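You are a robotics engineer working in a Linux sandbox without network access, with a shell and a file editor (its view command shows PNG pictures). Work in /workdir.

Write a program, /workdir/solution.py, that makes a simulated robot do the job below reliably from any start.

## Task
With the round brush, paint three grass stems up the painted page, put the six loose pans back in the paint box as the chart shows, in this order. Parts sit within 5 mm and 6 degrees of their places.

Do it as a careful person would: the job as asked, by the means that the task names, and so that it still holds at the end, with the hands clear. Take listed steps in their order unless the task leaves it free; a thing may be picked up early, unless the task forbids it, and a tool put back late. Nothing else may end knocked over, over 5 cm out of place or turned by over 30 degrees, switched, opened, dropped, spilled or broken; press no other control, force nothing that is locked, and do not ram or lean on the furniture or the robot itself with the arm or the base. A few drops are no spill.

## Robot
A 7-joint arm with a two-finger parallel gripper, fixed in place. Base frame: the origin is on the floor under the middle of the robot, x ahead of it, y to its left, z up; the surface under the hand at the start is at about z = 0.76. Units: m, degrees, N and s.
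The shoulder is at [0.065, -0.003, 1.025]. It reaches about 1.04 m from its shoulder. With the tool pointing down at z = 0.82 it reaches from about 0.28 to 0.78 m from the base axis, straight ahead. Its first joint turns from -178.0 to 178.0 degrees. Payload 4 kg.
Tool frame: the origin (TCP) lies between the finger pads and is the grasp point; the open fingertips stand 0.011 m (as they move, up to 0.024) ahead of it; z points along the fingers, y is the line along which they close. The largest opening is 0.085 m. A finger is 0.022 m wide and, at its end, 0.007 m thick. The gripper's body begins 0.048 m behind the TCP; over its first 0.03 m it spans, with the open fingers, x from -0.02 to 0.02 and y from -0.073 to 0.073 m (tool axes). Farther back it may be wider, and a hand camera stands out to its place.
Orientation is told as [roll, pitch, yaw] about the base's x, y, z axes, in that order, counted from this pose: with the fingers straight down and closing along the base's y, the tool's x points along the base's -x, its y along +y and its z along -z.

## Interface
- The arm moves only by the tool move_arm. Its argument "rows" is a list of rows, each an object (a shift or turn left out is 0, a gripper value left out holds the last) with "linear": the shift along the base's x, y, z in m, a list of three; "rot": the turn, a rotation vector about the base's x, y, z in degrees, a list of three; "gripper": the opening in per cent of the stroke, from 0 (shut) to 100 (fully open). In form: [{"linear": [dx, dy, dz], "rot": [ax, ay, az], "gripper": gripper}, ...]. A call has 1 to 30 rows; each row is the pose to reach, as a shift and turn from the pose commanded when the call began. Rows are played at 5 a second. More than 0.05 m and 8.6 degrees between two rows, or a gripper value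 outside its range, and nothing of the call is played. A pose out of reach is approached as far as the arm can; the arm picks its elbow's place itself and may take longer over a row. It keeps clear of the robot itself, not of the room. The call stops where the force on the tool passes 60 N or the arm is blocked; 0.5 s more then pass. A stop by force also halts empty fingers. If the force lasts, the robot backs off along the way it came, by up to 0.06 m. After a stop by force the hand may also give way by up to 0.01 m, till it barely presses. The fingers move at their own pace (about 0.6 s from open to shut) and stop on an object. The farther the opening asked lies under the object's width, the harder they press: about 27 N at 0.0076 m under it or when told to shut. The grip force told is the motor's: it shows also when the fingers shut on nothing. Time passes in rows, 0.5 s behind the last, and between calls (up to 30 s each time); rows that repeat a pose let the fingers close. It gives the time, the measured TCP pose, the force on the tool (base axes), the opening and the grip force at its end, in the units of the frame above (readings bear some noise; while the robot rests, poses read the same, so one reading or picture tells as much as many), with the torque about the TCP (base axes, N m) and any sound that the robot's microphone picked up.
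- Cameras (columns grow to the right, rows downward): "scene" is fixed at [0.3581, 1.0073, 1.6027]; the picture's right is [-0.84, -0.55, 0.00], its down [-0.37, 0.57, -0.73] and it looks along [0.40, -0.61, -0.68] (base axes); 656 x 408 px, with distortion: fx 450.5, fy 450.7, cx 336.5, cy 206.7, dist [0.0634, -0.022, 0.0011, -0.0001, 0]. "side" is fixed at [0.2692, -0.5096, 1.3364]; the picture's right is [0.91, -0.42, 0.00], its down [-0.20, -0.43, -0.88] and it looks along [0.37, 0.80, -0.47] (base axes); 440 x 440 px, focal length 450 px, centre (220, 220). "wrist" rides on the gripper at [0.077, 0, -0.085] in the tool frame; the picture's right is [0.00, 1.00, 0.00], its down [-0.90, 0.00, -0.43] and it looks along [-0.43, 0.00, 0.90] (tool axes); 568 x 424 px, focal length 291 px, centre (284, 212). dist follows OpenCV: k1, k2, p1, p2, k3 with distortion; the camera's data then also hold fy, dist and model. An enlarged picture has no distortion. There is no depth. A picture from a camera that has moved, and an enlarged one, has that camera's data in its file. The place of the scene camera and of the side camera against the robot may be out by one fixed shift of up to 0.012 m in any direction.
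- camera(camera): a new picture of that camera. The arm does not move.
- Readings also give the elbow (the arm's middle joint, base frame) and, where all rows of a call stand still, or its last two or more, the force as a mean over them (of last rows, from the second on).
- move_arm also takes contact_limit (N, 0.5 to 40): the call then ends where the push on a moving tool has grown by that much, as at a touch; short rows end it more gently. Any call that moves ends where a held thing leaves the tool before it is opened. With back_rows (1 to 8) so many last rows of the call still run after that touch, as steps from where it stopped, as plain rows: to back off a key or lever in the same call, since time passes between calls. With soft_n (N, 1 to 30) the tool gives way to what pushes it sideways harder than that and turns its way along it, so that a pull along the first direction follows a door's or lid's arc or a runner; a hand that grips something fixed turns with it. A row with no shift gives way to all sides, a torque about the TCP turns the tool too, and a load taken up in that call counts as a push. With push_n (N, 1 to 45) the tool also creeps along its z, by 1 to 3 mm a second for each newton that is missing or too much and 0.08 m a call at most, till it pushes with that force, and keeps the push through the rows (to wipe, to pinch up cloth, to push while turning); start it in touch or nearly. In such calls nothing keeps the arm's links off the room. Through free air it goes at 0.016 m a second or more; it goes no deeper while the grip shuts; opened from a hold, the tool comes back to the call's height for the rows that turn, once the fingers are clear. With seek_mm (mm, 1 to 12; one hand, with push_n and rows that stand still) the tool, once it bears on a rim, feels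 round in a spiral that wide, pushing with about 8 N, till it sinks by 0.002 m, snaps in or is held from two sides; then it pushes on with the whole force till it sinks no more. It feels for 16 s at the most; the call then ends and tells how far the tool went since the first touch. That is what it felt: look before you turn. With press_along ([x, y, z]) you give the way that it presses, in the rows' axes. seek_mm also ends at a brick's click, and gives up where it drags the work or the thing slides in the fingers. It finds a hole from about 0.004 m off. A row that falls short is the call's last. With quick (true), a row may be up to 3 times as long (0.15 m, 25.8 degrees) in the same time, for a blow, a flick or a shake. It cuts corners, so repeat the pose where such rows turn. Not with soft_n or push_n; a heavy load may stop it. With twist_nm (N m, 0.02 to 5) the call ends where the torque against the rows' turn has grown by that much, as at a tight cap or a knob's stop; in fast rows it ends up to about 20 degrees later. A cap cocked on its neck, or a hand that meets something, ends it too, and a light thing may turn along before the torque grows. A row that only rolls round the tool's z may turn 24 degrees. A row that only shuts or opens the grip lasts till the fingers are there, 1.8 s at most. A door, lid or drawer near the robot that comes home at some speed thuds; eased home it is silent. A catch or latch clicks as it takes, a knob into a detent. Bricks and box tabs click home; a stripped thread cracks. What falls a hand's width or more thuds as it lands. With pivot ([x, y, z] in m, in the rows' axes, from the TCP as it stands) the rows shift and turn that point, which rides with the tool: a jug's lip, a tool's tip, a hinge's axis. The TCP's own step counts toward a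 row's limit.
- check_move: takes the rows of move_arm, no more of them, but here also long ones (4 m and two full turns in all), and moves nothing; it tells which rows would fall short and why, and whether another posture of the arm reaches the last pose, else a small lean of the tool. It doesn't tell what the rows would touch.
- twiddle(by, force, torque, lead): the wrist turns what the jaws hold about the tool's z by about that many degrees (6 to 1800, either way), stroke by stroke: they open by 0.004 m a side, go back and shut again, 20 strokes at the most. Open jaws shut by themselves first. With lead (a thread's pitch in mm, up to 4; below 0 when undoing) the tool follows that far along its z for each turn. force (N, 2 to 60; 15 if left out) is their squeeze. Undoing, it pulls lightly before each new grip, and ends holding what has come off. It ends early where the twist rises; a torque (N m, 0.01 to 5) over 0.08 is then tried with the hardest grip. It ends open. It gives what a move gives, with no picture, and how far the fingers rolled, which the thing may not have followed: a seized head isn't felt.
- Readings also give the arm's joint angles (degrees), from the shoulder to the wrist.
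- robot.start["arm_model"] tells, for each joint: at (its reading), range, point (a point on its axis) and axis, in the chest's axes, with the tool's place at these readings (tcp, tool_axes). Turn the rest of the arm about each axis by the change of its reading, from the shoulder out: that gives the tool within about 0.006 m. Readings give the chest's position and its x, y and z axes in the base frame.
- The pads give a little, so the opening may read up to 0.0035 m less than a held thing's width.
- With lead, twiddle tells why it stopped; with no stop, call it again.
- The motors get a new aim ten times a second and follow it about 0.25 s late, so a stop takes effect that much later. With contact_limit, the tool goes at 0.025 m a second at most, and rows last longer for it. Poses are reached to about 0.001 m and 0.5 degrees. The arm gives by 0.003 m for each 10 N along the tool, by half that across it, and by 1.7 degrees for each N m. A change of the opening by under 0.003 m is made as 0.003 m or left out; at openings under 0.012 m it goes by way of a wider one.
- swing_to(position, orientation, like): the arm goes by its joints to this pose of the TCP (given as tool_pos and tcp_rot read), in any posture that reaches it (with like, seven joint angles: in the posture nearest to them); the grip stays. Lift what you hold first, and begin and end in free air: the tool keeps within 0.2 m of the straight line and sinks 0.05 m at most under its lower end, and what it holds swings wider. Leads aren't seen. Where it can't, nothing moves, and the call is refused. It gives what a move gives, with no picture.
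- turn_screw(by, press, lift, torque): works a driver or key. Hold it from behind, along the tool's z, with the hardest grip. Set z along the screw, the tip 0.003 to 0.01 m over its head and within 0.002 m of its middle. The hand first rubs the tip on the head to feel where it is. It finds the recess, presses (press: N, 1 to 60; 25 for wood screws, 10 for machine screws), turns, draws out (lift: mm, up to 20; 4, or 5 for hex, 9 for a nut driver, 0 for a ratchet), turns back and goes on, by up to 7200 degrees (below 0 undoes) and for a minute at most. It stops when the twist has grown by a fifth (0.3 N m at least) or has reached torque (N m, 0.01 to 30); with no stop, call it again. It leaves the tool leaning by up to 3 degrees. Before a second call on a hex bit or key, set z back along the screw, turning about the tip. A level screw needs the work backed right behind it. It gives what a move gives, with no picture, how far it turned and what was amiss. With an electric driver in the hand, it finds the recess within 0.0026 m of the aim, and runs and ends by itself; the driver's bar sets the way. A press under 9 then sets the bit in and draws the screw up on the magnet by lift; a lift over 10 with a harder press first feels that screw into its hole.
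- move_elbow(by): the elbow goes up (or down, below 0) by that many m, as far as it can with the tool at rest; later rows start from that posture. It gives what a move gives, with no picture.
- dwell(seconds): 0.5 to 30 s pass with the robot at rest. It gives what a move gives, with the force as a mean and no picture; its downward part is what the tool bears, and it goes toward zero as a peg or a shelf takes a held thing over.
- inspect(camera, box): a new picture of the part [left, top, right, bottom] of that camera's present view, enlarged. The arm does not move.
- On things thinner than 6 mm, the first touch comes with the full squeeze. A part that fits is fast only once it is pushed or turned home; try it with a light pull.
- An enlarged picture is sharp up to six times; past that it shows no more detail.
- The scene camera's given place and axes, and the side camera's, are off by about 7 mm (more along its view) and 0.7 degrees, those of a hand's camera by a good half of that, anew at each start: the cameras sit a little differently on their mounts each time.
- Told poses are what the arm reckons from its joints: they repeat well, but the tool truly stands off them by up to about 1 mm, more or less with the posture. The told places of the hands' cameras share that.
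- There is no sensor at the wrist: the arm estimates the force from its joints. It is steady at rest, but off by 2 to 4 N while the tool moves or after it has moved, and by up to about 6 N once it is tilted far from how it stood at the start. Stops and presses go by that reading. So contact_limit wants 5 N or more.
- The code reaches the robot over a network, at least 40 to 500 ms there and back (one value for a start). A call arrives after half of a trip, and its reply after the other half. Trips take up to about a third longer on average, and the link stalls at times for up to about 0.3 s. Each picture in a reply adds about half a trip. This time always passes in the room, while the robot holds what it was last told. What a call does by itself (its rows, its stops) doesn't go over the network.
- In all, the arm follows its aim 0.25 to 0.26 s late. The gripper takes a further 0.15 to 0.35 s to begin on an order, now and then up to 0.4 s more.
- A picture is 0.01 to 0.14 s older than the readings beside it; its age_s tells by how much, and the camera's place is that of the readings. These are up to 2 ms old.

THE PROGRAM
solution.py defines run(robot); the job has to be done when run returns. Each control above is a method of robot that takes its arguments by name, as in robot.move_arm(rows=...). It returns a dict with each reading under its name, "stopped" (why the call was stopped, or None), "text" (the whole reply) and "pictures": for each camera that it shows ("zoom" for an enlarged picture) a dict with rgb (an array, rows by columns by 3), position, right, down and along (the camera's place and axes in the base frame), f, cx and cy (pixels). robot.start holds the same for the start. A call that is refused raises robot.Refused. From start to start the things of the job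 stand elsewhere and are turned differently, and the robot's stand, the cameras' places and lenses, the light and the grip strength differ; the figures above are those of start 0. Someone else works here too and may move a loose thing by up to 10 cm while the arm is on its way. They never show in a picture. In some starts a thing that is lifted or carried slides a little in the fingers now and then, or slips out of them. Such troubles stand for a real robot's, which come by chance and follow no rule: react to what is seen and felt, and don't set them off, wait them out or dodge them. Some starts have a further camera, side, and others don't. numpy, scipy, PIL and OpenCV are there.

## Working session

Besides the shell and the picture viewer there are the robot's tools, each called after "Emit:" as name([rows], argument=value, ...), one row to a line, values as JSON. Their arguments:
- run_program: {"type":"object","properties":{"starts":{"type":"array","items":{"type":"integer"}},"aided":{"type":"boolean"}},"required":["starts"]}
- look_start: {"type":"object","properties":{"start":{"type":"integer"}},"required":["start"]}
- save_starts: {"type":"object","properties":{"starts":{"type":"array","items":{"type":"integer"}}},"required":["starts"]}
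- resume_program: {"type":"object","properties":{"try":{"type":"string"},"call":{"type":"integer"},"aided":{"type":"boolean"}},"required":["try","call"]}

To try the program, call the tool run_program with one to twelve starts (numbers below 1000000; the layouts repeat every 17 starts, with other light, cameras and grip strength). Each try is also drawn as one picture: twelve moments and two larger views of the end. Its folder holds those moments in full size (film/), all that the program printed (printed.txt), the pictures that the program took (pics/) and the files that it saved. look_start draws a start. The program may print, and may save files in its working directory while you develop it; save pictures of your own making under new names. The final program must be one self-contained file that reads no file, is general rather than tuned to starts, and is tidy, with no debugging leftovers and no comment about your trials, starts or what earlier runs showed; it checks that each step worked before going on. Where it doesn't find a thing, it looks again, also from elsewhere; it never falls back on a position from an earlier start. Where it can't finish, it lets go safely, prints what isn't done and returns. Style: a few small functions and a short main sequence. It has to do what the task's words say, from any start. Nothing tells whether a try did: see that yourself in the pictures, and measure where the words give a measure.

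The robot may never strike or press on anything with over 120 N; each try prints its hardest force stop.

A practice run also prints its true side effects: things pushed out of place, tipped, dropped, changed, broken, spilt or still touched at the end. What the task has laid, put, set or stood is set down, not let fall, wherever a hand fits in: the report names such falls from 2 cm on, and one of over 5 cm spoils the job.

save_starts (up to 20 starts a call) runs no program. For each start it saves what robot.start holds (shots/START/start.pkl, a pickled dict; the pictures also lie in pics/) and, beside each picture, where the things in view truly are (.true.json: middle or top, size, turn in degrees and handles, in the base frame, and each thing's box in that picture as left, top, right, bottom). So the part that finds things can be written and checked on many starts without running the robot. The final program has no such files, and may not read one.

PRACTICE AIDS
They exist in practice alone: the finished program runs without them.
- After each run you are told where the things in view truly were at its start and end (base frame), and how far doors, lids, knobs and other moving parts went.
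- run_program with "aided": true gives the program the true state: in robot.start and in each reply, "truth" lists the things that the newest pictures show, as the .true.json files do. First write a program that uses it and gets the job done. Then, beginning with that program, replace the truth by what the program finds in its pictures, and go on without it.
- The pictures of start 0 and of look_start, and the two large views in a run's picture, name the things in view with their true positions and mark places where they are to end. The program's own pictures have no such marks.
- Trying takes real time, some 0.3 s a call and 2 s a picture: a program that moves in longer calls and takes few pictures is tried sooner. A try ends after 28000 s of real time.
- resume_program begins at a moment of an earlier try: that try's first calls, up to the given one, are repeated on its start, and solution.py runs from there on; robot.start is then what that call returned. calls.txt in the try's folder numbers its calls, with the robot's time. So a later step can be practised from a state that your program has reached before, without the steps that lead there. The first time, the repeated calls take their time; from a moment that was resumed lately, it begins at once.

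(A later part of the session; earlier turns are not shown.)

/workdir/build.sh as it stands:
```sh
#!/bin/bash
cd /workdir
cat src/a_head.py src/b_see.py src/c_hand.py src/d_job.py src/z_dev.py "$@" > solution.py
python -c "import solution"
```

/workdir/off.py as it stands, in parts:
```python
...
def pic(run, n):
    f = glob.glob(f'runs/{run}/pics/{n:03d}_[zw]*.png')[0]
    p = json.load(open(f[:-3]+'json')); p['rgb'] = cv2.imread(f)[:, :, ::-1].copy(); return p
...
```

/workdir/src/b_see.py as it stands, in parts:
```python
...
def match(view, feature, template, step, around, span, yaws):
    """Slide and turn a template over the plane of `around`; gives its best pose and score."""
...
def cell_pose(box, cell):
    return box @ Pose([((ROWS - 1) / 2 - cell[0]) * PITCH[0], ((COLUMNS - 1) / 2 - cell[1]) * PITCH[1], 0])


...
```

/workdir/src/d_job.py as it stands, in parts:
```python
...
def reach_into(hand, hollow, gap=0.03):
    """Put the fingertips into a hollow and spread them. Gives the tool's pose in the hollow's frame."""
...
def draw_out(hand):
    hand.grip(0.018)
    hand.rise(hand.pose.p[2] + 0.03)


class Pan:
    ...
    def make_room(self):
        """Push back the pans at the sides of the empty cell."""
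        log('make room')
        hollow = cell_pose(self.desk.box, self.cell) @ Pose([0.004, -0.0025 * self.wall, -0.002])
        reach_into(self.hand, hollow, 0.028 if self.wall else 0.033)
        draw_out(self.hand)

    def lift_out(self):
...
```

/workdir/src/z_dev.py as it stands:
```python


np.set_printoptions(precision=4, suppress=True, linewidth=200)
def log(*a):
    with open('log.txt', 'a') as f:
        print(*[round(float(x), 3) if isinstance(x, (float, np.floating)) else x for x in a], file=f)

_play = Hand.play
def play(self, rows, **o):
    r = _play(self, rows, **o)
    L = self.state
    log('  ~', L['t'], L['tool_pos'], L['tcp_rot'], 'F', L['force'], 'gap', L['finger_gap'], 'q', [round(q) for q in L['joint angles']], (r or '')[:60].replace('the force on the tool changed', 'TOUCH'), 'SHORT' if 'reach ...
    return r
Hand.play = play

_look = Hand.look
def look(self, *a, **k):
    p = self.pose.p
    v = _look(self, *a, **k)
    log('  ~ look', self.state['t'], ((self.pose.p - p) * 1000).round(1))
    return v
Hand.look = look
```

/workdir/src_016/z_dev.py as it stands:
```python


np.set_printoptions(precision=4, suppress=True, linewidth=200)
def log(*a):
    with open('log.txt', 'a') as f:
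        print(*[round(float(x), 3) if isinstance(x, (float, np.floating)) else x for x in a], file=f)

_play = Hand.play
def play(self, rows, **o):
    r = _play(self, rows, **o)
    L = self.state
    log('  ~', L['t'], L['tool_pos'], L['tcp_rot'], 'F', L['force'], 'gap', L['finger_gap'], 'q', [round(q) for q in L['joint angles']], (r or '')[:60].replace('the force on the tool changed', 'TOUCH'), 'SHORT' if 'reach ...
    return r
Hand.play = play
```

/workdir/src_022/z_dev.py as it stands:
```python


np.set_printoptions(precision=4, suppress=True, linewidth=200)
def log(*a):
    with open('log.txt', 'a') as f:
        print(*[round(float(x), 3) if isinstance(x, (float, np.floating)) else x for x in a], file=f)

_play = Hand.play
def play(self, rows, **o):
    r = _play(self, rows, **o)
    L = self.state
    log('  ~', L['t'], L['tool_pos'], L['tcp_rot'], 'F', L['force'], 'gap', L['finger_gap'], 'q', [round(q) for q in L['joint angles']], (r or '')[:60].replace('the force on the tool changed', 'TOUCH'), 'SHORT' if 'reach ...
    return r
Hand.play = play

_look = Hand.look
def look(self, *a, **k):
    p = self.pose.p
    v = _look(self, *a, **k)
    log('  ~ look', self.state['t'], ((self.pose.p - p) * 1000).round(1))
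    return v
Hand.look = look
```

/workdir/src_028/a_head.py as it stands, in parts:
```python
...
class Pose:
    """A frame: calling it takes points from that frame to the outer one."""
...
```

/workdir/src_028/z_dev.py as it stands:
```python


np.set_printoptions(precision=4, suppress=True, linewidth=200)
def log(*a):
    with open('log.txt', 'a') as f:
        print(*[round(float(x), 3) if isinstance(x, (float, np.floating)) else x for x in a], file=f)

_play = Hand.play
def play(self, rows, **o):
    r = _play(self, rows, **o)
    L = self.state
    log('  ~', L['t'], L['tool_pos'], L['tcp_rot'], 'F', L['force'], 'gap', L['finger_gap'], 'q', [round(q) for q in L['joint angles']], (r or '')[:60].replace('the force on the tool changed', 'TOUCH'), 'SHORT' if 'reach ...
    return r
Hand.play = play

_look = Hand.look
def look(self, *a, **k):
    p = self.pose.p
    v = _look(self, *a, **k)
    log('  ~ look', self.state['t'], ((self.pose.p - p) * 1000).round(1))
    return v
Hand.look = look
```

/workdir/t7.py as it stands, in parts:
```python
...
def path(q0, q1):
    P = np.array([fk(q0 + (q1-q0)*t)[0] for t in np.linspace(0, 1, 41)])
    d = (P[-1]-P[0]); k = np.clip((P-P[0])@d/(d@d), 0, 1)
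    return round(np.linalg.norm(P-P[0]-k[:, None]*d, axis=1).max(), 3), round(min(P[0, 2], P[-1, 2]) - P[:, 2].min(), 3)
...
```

```bash
cd /workdir && cat > brief.sh <<'E'
#!/bin/bash
# compact view of the pan phase
for d in "$@"; do echo == $d; python - $d <<'P'
import sys,re
L=[l.rstrip() for l in open(sys.argv[1]+'/log.txt') if '~' not in l[:4]]
def nums(s): return [float(v) for v in re.findall(r'-?\d+\.?\d*(?:e-?\d+)?', s)]
out=''; prev=''
for l in L:
    x=nums(l)
    if l.startswith('box ['): out+=l[:40]
    elif l.startswith('stem'): out+=f' stem{x[0]}'
    elif l.startswith('cell'): out+='\n'+l[5:]+':'
    elif l.startswith('off') and l!=prev: out+=f' ({x[0]},{x[1]},{x[2]} y{x[3]:.0f} t{x[4]:.0f})' if abs(x[0])<30 else ' T'
    elif re.match(r' +(far|near|left|right)',l): w=l.split()[0]; out+=f' {w[0]}{x[0] if w in("far","near") else x[1]}'+('?' if x[3]<=.5 else '')
    elif l.startswith('dip'): out+=' d'+(f'!{x[2]:.1f}' if x[2]>2.3 else '')
    elif l.startswith('in '): out+=f'[{x[5]:.1f}/{x[6]:.0f}]'
    elif l.startswith('TROUBLE'): out+=' TROUBLE:'+l[8:48]
    elif l.startswith('check box'): out+=f' box({x[0]:.0f},{x[1]:.0f})'
    elif re.match('nudge|make|unwind|DROP',l): out+=' '+l.split()[0].upper()
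    prev=l
print(out)
P
done
E
chmod +x brief.sh; ./brief.sh runs/030_*; for r in runs/030_*; do python t33.py ${r#runs/} | sed 's/np.float64//g' | grep -v '^ *$' | tr '\n' ' '; echo; done
```

```text
== runs/030_start11
box [0.7414 0.2301 0.773 ] -5.632 green 
5 1: T f-1.6 l-3.0 r2.4 TROUBLE:the pans beside a cell leave too little  box(-1,3) MAKE T f-1.8 l1.9 r0.1 d[0.2/0] (-0.7,1.2,-0.5 y-1 t3)
6 1: T f-1.9 n-1.1 l2.3 r2.6 d[0.6/1] (0.6,2.8,-0.5 y-0 t1) NUDGE (-0.3,1.4,-0.4 y-1 t1)
2 2: T f-1.0 l6.9 r1.4 d[-0.6/1] (0.8,4.2,-0.3 y0 t1) NUDGE (-0.3,1.5,-0.1 y-1 t1)
3 2: T f-1.6 n-0.7 l5.2 r1.9 d[0.5/0] (1.6,2.6,-0.7 y-0 t0) NUDGE (0.5,1.9,-0.8 y-1 t1)
1 0: T f-0.6 r1.0 d[3.5/0] d[3.0/0] d[0.4/0] (1.4,-0.4,-0.6 y1 t0)
2 0: T f0.5 n-0.5 r6.8 TROUBLE:the pans beside a cell leave too little  box(0,2) MAKE T f0.2 n-0.9 r1.2 d[0.5/0] (1.5,0.7,-1.1 y-1 t1)
5 1: (1.8,1.3,-0.3 y-1 t4)
6 1: (-0.5,1.3,-0.6 y-1 t1)
2 2: (2.8,1.4,-0.2 y-0 t1) NUDGE (-0.7,1.3,-0.3 y-1 t1)
3 2: (-0.5,1.4,-0.8 y-1 t1)
1 0: (2.4,-0.1,-0.4 y-0 t1)
2 0: (1.6,1.4,-1.0 y-2 t1)
== runs/030_start72
box [0.6913 0.178  0.773 ] -5.687 green 
5 1: T f-0.5 l-4.7 r1.3 TROUBLE:the pans beside a cell leave too little  box(0,2) MAKE T f-0.6 l-0.5 r-2.3 d[3.0/1] d[0.3/0] (1.4,-1.7,-0.6 y0 t3)
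6 1: T f0.5 n-0.3 l2.1 r1.5 d[1.9/1] (1.7,2.1,-0.3 y0 t1)
2 2: T f0.3 l4.3 r0.0 d[0.1/0] (2.2,1.8,0.0 y-0 t1) NUDGE (-0.4,-0.1,-0.0 y1 t1)
3 2: T f-1.6 n0.6 l2.3 r1.1 d[3.4/0] d[3.2/0] d[-0.1/0] (3.3,1.4,-0.4 y-0 t1) NUDGE (-0.2,-1.0,-0.4 y0 t0)
1 0: T f-0.5 r0.7 d[3.2/0] d[3.2/0] d[3.1/0] d[2.8/0] d[2.9/0] d[0.6/1] (1.3,1.6,-0.0 y2 t1)
2 0: T f0.2 n0.2 r5.7 TROUBLE:the pans beside a cell leave too little  box(1,2) MAKE T f0.6 n0.3 r-1.6 d[0.0/0] (1.7,-0.4,-0.4 y-1 t0)
5 1: (2.5,-0.8,-0.5 y0 t2)
6 1: (2.1,3.1,-0.6 y0 t1) NUDGE (0.1,-0.7,-0.3 y1 t1)
2 2: (5.3,-0.2,-0.1 y-0 t0) NUDGE (-0.4,-2.7,0.1 y1 t1)
3 2: (-0.3,0.0,-0.4 y1 t1)
1 0: (3.3,1.5,0.0 y0 t1) NUDGE (0.0,-0.5,0.1 y-1 t1)
2 0: (-0.1,-0.8,-0.3 y-0 t1)
7 ('left-far', (-4.6)) ('left-near', (-4.9)) 10 ('left-far', (-4.5)) ('left-near', (-5.0)) 12 ('left-near', (-4.9)) ('far', (-3.8))     cell 5 1 TROUBLE 71 ('left-far', (-2.9)) ('left-near', (-2.5))     make dip in cell 6 1 dip in nudge cell 2 2 dip in nudge cell 3 2 dip in nudge cell 1 0 220 ('left-far', (-2.5))     dip in dip in dip in cell 2 0 268 ('left-far', (-2.8))     TROUBLE 277 ('left-far', (-3.0)) ('left-near', (-2.5))     make 293 ('left-far', (-2.7)) 
8 ('left-far', (-4.2)) ('left-near', (-4.6)) 10 ('left-far', (-5.1)) ('left-near', (-5.2)) 13 ('left-near', (-5.1))     cell 5 1 TROUBLE 72 ('left-far', (-3.8)) ('left-near', (-3.7))     make dip in dip in cell 6 1 dip in cell 2 2 dip in nudge cell 3 2 dip in dip in dip in nudge cell 1 0 250 ('left-far', (-2.6))     dip in dip in dip in dip in dip in dip in cell 2 0 335 ('left-far', (-1.9))     TROUBLE 344 ('left-far', (-2.3)) ('left-near', (-2.7))     make 360 ('left-far', (-1.6)) 
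```

```bash
cd /workdir && python - <<'E'
s=open('/workdir/src/d_job.py').read()
def rep(a,b):
    global s
    assert s.count(a)==1,a
    s=s.replace(a,b)
rep('''        """Push back the pans at the sides of the empty cell."""
        log('make room')
        hollow = cell_pose(self.desk.box, self.cell) @ Pose([0.004, -0.0025 * self.wall, -0.002])
        reach_into(self.hand, hollow, 0.028 if self.wall else 0.033)
        draw_out(self.hand)
''','''        """Push back the pans at the sides of the empty cells of this column."""
        log('make room')
        for row in np.flatnonzero(~self.desk.filled[:, self.cell[1]]):
            hollow = cell_pose(self.desk.box, (row, self.cell[1])) @ Pose([0.004, -0.0025 * self.wall, -0.002])
            reach_into(self.hand, hollow, 0.028 if self.wall else 0.033)
            draw_out(self.hand)
''')
open('/workdir/src/d_job.py','w').write(s)
E
cat dev_drop.py; ./build.sh dev_drop.py
```

```text
def paint_stems(hand, desk):
    return []

_seat = Pan.seat
dropped = set()
def seat(self):
    hand, desk, cell = self.hand, self.desk, self.cell
    if cell in dropped:
        return _seat(self)
    dropped.add(cell)
    rng = np.random.default_rng(int(abs(hand.pose.p[0] * 1e4) + len(dropped)))
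    place = cell_pose(desk.box, cell)
    x = rng.choice([-0.003, rng.uniform(-0.03, 0), rng.uniform(-0.065, -0.015), rng.uniform(-0.1, -0.03)])
    y = 0 if x > -0.065 else rng.uniform(-0.02, 0.02)
    hand.go(place @ Pose([-0.065, 0, 0.023]) @ self.grip, 0.03)
    hand.go(place @ Pose([x, y, 0.023], (0, 12 * (x > -0.02) * rng.random(), 0 if x > -0.065 else rng.uniform(-25, 25))) @ self.grip, 0.03, 0.03)
    hand.grip(0.06)
    log('DROP', round(x, 3), round(y, 3))
    raise Trouble('dropped')
Pan.seat = seat
```

Emit:
run_program(starts=[5,14], aided=true)

```text
start 5: the program ran to its end; ended at 598 s after 403 calls; force stops 0; side effects: none; picture: runs/031_start5/film.png
truly, at the start (base frame, m): round brush middle [0.635, 0.494, 0.775], turned 90.0 degrees; painted page middle [0.773, 0.499, 0.769], turned to -0.0 degrees (shut 0.0, open 180.0); orange paint pan middle [0.555, 0.132, 0.765], turned 16.0 degrees; scarlet paint pan middle [0.553, 0.364, 0.765], turned -22.0 degrees; olive green paint pan middle [0.562, 0.249, 0.765], turned -22.0 degrees; lemon yellow paint pan middle [0.57, 0.066, 0.765], turned -9.0 degrees; sky blue paint pan middle [0.578, 0.437, 0.765], turned 1.0 degrees; mint green paint pan middle [0.582, 0.198, 0.765], turned -1.0 degrees; postcard block middle [0.665, -0.045, 0.764], turned -94.0 degrees; white paint pan middle [0.64, 0.172, 0.768], turned -95.0 degrees; blue grey paint pan middle [0.667, 0.167, 0.768], turned -95.0 degrees; mop brush middle [0.738, 0.048, 0.765], turned 1.0 degrees; flat wash brush middle [0.73, 0.075, 0.766], turned -2.0 degrees; paint rag middle [0.67, -0.265, 0.761], its own corners [[0.566, -0.175, 0.761], [0.581, -0.369, 0.761], [0.776, -0.357, 0.762], [0.761, -0.159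, 0.761]], 100% lying open; raw umber paint pan middle [0.694, 0.165, 0.768], turned -95.0 degrees; forest green paint pan middle [0.644, 0.216, 0.768], turned -95.0 degrees
truly, at the end (base frame, m): round brush middle [0.635, 0.494, 0.775], turned 90.0 degrees; painted page middle [0.773, 0.499, 0.769], turned to -0.0 degrees (shut 0.0, open 180.0); orange paint pan middle [0.813, 0.289, 0.768], turned -95.0 degrees; scarlet paint pan middle [0.786, 0.292, 0.768], turned -94.0 degrees; olive green paint pan middle [0.703, 0.256, 0.768], turned -94.0 degrees; lemon yellow paint pan middle [0.676, 0.259, 0.768], turned -94.0 degrees; sky blue paint pan middle [0.779, 0.203, 0.768], turned -95.0 degrees; mint green paint pan middle [0.752, 0.207, 0.768], turned -95.0 degrees; red paint pan middle [0.76, 0.298, 0.768], turned -94.0 degrees; grass green paint pan middle [0.786, 0.247, 0.768], turned -94.0 degrees; lime green paint pan middle [0.757, 0.253, 0.768], turned -94.0 degrees; sap green paint pan middle [0.812, 0.245, 0.768], turned -94.0 degrees; vermilion paint pan middle [0.733, 0.301, 0.768], turned -94.0 degrees; gamboge yellow paint pan middle [0.845, 0.288, 0.768], turned -95.0 degrees; moss green paint pan middle [0.73, 0.255, 0.768], turned -94.0 degrees; deep green paint pan middle [0.841, 0.244, 0.768], turned -94.0 degrees
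truly, parts that move: painted page turns from 0 (shut) to 180 (open) degrees: -0 at the start, -0 to -0 on the way, -0 at the end
Done.

start 14: the program ran to its end; ended at 667 s after 438 calls; force stops 0; side effects: none; picture: runs/031_start14/film.png
truly, at the start (base frame, m): round brush middle [0.566, 0.549, 0.775], turned 88.0 degrees; painted page middle [0.705, 0.549, 0.769], turned to -0.0 degrees (shut 0.0, open 180.0); orange paint pan middle [0.526, 0.171, 0.765], turned 13.0 degrees; scarlet paint pan middle [0.495, 0.41, 0.765], turned 13.0 degrees; olive green paint pan middle [0.514, 0.302, 0.765], turned -2.0 degrees; lemon yellow paint pan middle [0.509, 0.101, 0.765], turned -20.0 degrees; sky blue paint pan middle [0.519, 0.46, 0.765], turned -6.0 degrees; mint green paint pan middle [0.523, 0.247, 0.765], turned -11.0 degrees; postcard block middle [0.615, 0.005, 0.764], turned -94.0 degrees; mop brush middle [0.688, 0.098, 0.765], turned 1.0 degrees; flat wash brush middle [0.68, 0.125, 0.766], turned -2.0 degrees; white paint pan middle [0.59, 0.222, 0.768], turned -95.0 degrees; blue grey paint pan middle [0.617, 0.217, 0.768], turned -95.0 degrees; raw umber paint pan middle [0.644, 0.215, 0.768], turned -95.0 degrees; burnt sienna paint pan middle [0.671, 0.212, 0.768], turned -95.0 degrees; forest green paint pan middle [0.594, 0.266, 0.768], turned -95.0 degrees
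truly, at the end (base frame, m): round brush middle [0.566, 0.549, 0.775], turned 88.0 degrees; painted page middle [0.705, 0.549, 0.769], turned to -0.0 degrees (shut 0.0, open 180.0); orange paint pan middle [0.765, 0.341, 0.768], turned -96.0 degrees; scarlet paint pan middle [0.738, 0.342, 0.768], turned -96.0 degrees; olive green paint pan middle [0.532, 0.134, 0.765], turned -6.0 degrees; lemon yellow paint pan middle [0.625, 0.307, 0.768], turned -96.0 degrees; sky blue paint pan middle [0.729, 0.254, 0.768], turned -96.0 degrees; mint green paint pan middle [0.702, 0.256, 0.768], turned -96.0 degrees; red paint pan middle [0.711, 0.347, 0.768], turned -96.0 degrees; grass green paint pan middle [0.733, 0.298, 0.768], turned -95.0 degrees; lime green paint pan middle [0.707, 0.302, 0.768], turned -95.0 degrees; sap green paint pan middle [0.762, 0.294, 0.768], turned -95.0 degrees; gamboge yellow paint pan middle [0.794, 0.337, 0.768], turned -96.0 degrees; vermilion paint pan middle [0.684, 0.35, 0.768], turned -96.0 degrees; deep green paint pan middle [0.789, 0.291, 0.768], turned -95.0 degrees; moss green paint pan middle [0.68, 0.304, 0.768], turned -95.0 degrees
truly, parts that move: painted page turns from 0 (shut) to 180 (open) degrees: -0 at the start, -0 to -0 on the way, -0 at the end
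Not done: the pan of row 6, column 2 is not in
```

```bash
cd /workdir; ./brief.sh runs/031_*
```

```text
== runs/031_start14
box [0.6922 0.2778 0.773 ] -5.391 green 
5 1: T DROP TROUBLE:dropped box(-0,-0)
6 1: T DROP TROUBLE:dropped box(0,0) (-17.5,-1.2,11.1 y0 t1) T n-0.1 l1.1 r-0.0 d!6.2 d!6.6 d!6.5 d!6.4 d!6.9 d!5.5 TROUBLE:a pan does not go into its cell box(1,1) MAKE T n1.2 l2.0 r-0.8 d[0.6/0] (3.6,1.7,0.3 y1 t1) NUDGE (0.3,-0.6,0.4 y-1 t1)
2 2: T DROP TROUBLE:dropped box(1,1) (-22.7,-0.7,5.6 y-2 t23) UNWIND T f1.3 l-0.5 r-0.3 d[-0.0/0] (2.1,-0.5,1.0 y-0 t1)
3 2: T DROP TROUBLE:dropped box(1,1) (2.3,-1.4,5.3 y0 t24) UNWIND T f1.1 n0.0 l1.6 r-1.3 d[1.3/0] (1.4,0.9,0.3 y0 t1)
1 0: T DROP TROUBLE:dropped box(1,1) (-1.7,0.1,0.7 y0 t1)
2 0: T DROP TROUBLE:dropped box(1,1) T T f-2.5 n1.1 r0.4 d[-0.2/0] (2.2,-0.0,0.4 y-1 t1)
5 1:
6 1: (0.2,-0.3,0.4 y-0 t1)
2 2: (2.8,-0.2,1.0 y0 t1) NUDGE (0.2,1.4,0.8 y-1 t1)
3 2: (0.3,1.5,0.4 y-0 t1)
1 0: (3.2,0.0,0.8 y0 t1) NUDGE (0.2,2.1,0.6 y-1 t1)
2 0: (0.2,0.4,0.5 y-0 t0)
== runs/031_start5
box [0.7408 0.227  0.773 ] -5.265 green 
5 1: T DROP TROUBLE:dropped box(0,0) T T f-0.5 l-0.6 r0.5 d[-0.4/0] (0.7,0.1,-0.1 y-1 t3)
6 1: T DROP TROUBLE:dropped box(0,0) T UNWIND T f-0.1 n-0.1 l1.5 r0.6 d[1.6/1] (1.7,0.8,-0.2 y0 t2)
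2 2: T DROP TROUBLE:dropped box(1,1) (-3.6,-1.6,0.1 y-1 t1) NUDGE (-0.3,0.0,0.3 y-1 t1)
3 2: T T DROP TROUBLE:dropped box(1,-0) (1.8,-1.2,4.3 y-0 t23) T f0.2 n-0.2 l1.4 r-0.2 d[2.6/0] d[2.9/0] d[0.4/0] (2.5,0.2,-0.2 y-0 t1)
1 0: T DROP TROUBLE:dropped box(1,-0) (-23.6,0.6,-0.1 y4 t1) T f0.3 r0.9 d[0.1/0] (0.6,1.5,-0.0 y-0 t1)
2 0: T TROUBLE:stopped in row 10: the held thing left t box(1,2) T T f-0.5 n0.8 r1.0 d[0.8/0] (3.0,1.2,-0.3 y-1 t0) NUDGE (-0.6,-0.7,-0.3 y1 t1)
5 1: (0.6,1.2,-0.1 y1 t3)
6 1: (0.9,2.0,-0.2 y1 t1)
2 2: (4.1,1.8,0.4 y-0 t1) NUDGE (-0.4,-0.3,0.3 y-0 t1)
3 2: (-0.2,1.6,0.0 y-0 t1)
1 0: (4.1,1.9,0.2 y-0 t1) NUDGE (-0.8,-1.0,0.3 y0 t1)
2 0: (-1.2,-0.8,-0.2 y1 t0)
```

```bash
cd /workdir && grep -v '~' runs/031_start14/log.txt | awk '/^cell 5 1/{c=1} /^cell 6 1/{c=0} c' | cut -c1-120; cat > t34.py <<'E'
from t26 import *
run,key=sys.argv[1:3]; k0=int(sys.argv[3]); cnt=int(sys.argv[4])
L=open(f'runs/{run}/log.txt').read().splitlines()
looks=[i for i,l in enumerate(L) if '~ look' in l]
fs=sorted(int(os.path.basename(f)[:3]) for f in glob.glob(f'runs/{run}/pics/*_[zw]*.json'))[1:]
i=[k for k,l in enumerate(L) if key in l][k0]
ns=[n for n,j in zip(fs,looks) if j>i][:cnt]; print(ns)
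ims=[cv2.resize(pic(run,n)['rgb'][:,:,::-1],(500,373)) for n in ns]
while len(ims)%3: ims.append(ims[0]*0)
cv2.imwrite('m.png',np.vstack([np.hstack(ims[k:k+3]) for k in range(0,len(ims),3)]))
E
python t34.py 031_start14 DROP 0 12
```

```text
cell 5 1
pan [0.5148 0.3024 0.77  ] 88.253 0.0 0.929 3.572
off [-138.1  -14.7   -3. ] 93.644 0.0
off [-138.1  -14.7   -3. ] 93.644 0.0
take [ 0.3922  0.18   -0.1292]
DROP -0.038 0
TROUBLE dropped
check box [-0.0001 -0.0698  0.    ] 0.391 0.779
pan [0.6132 0.3093 0.7775] -1.41 16.178 0.257 36.124
cell 5 1
pan [0.6107 0.3095 0.7704] -20.522 39.202 0.094 30.943
[43, 46, 49, 51, 54, 56, 59, 61, 64, 66, 69, 73]
```

View /workdir/m.png

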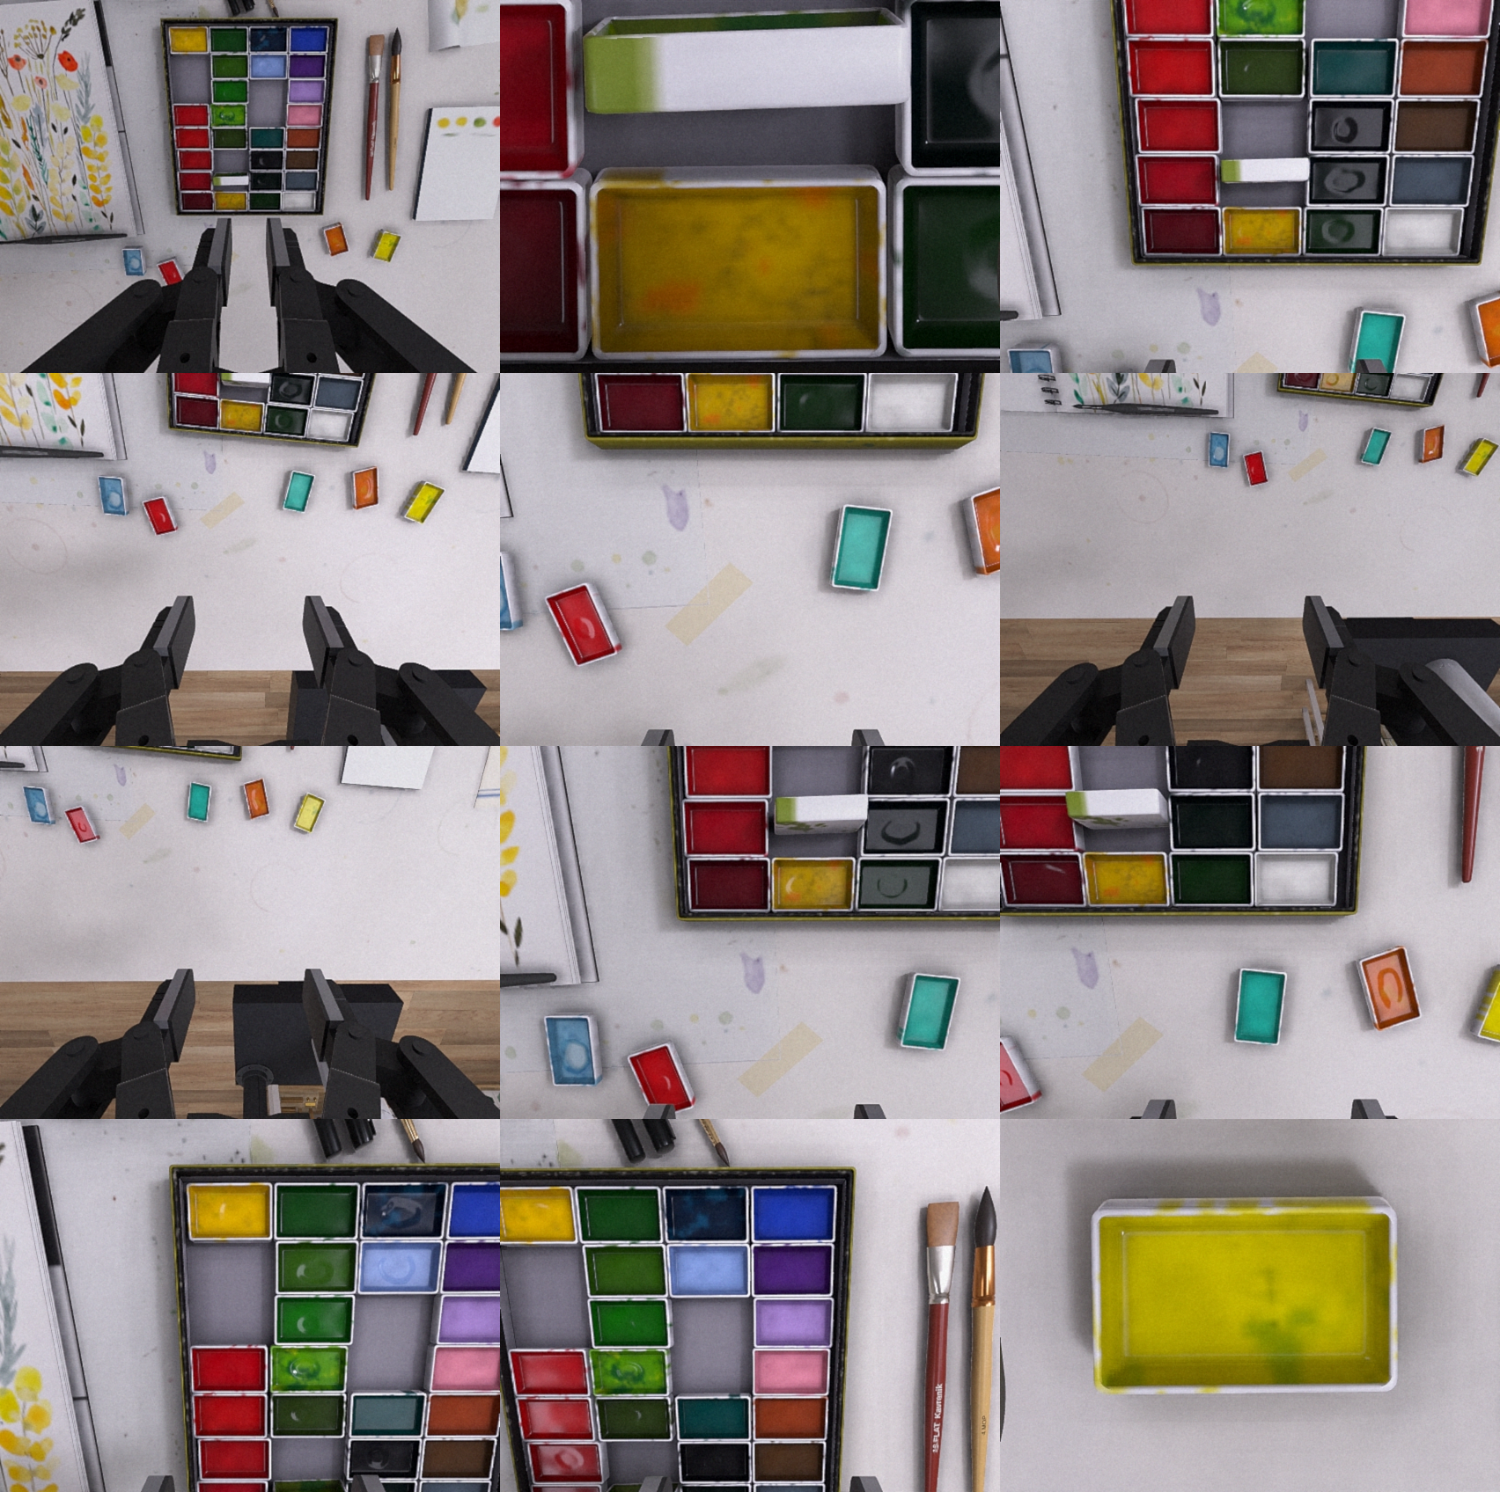

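```bash
cd /workdir && ./build.sh && cp solution.py cand_032.py
```

```text
(no output)
```

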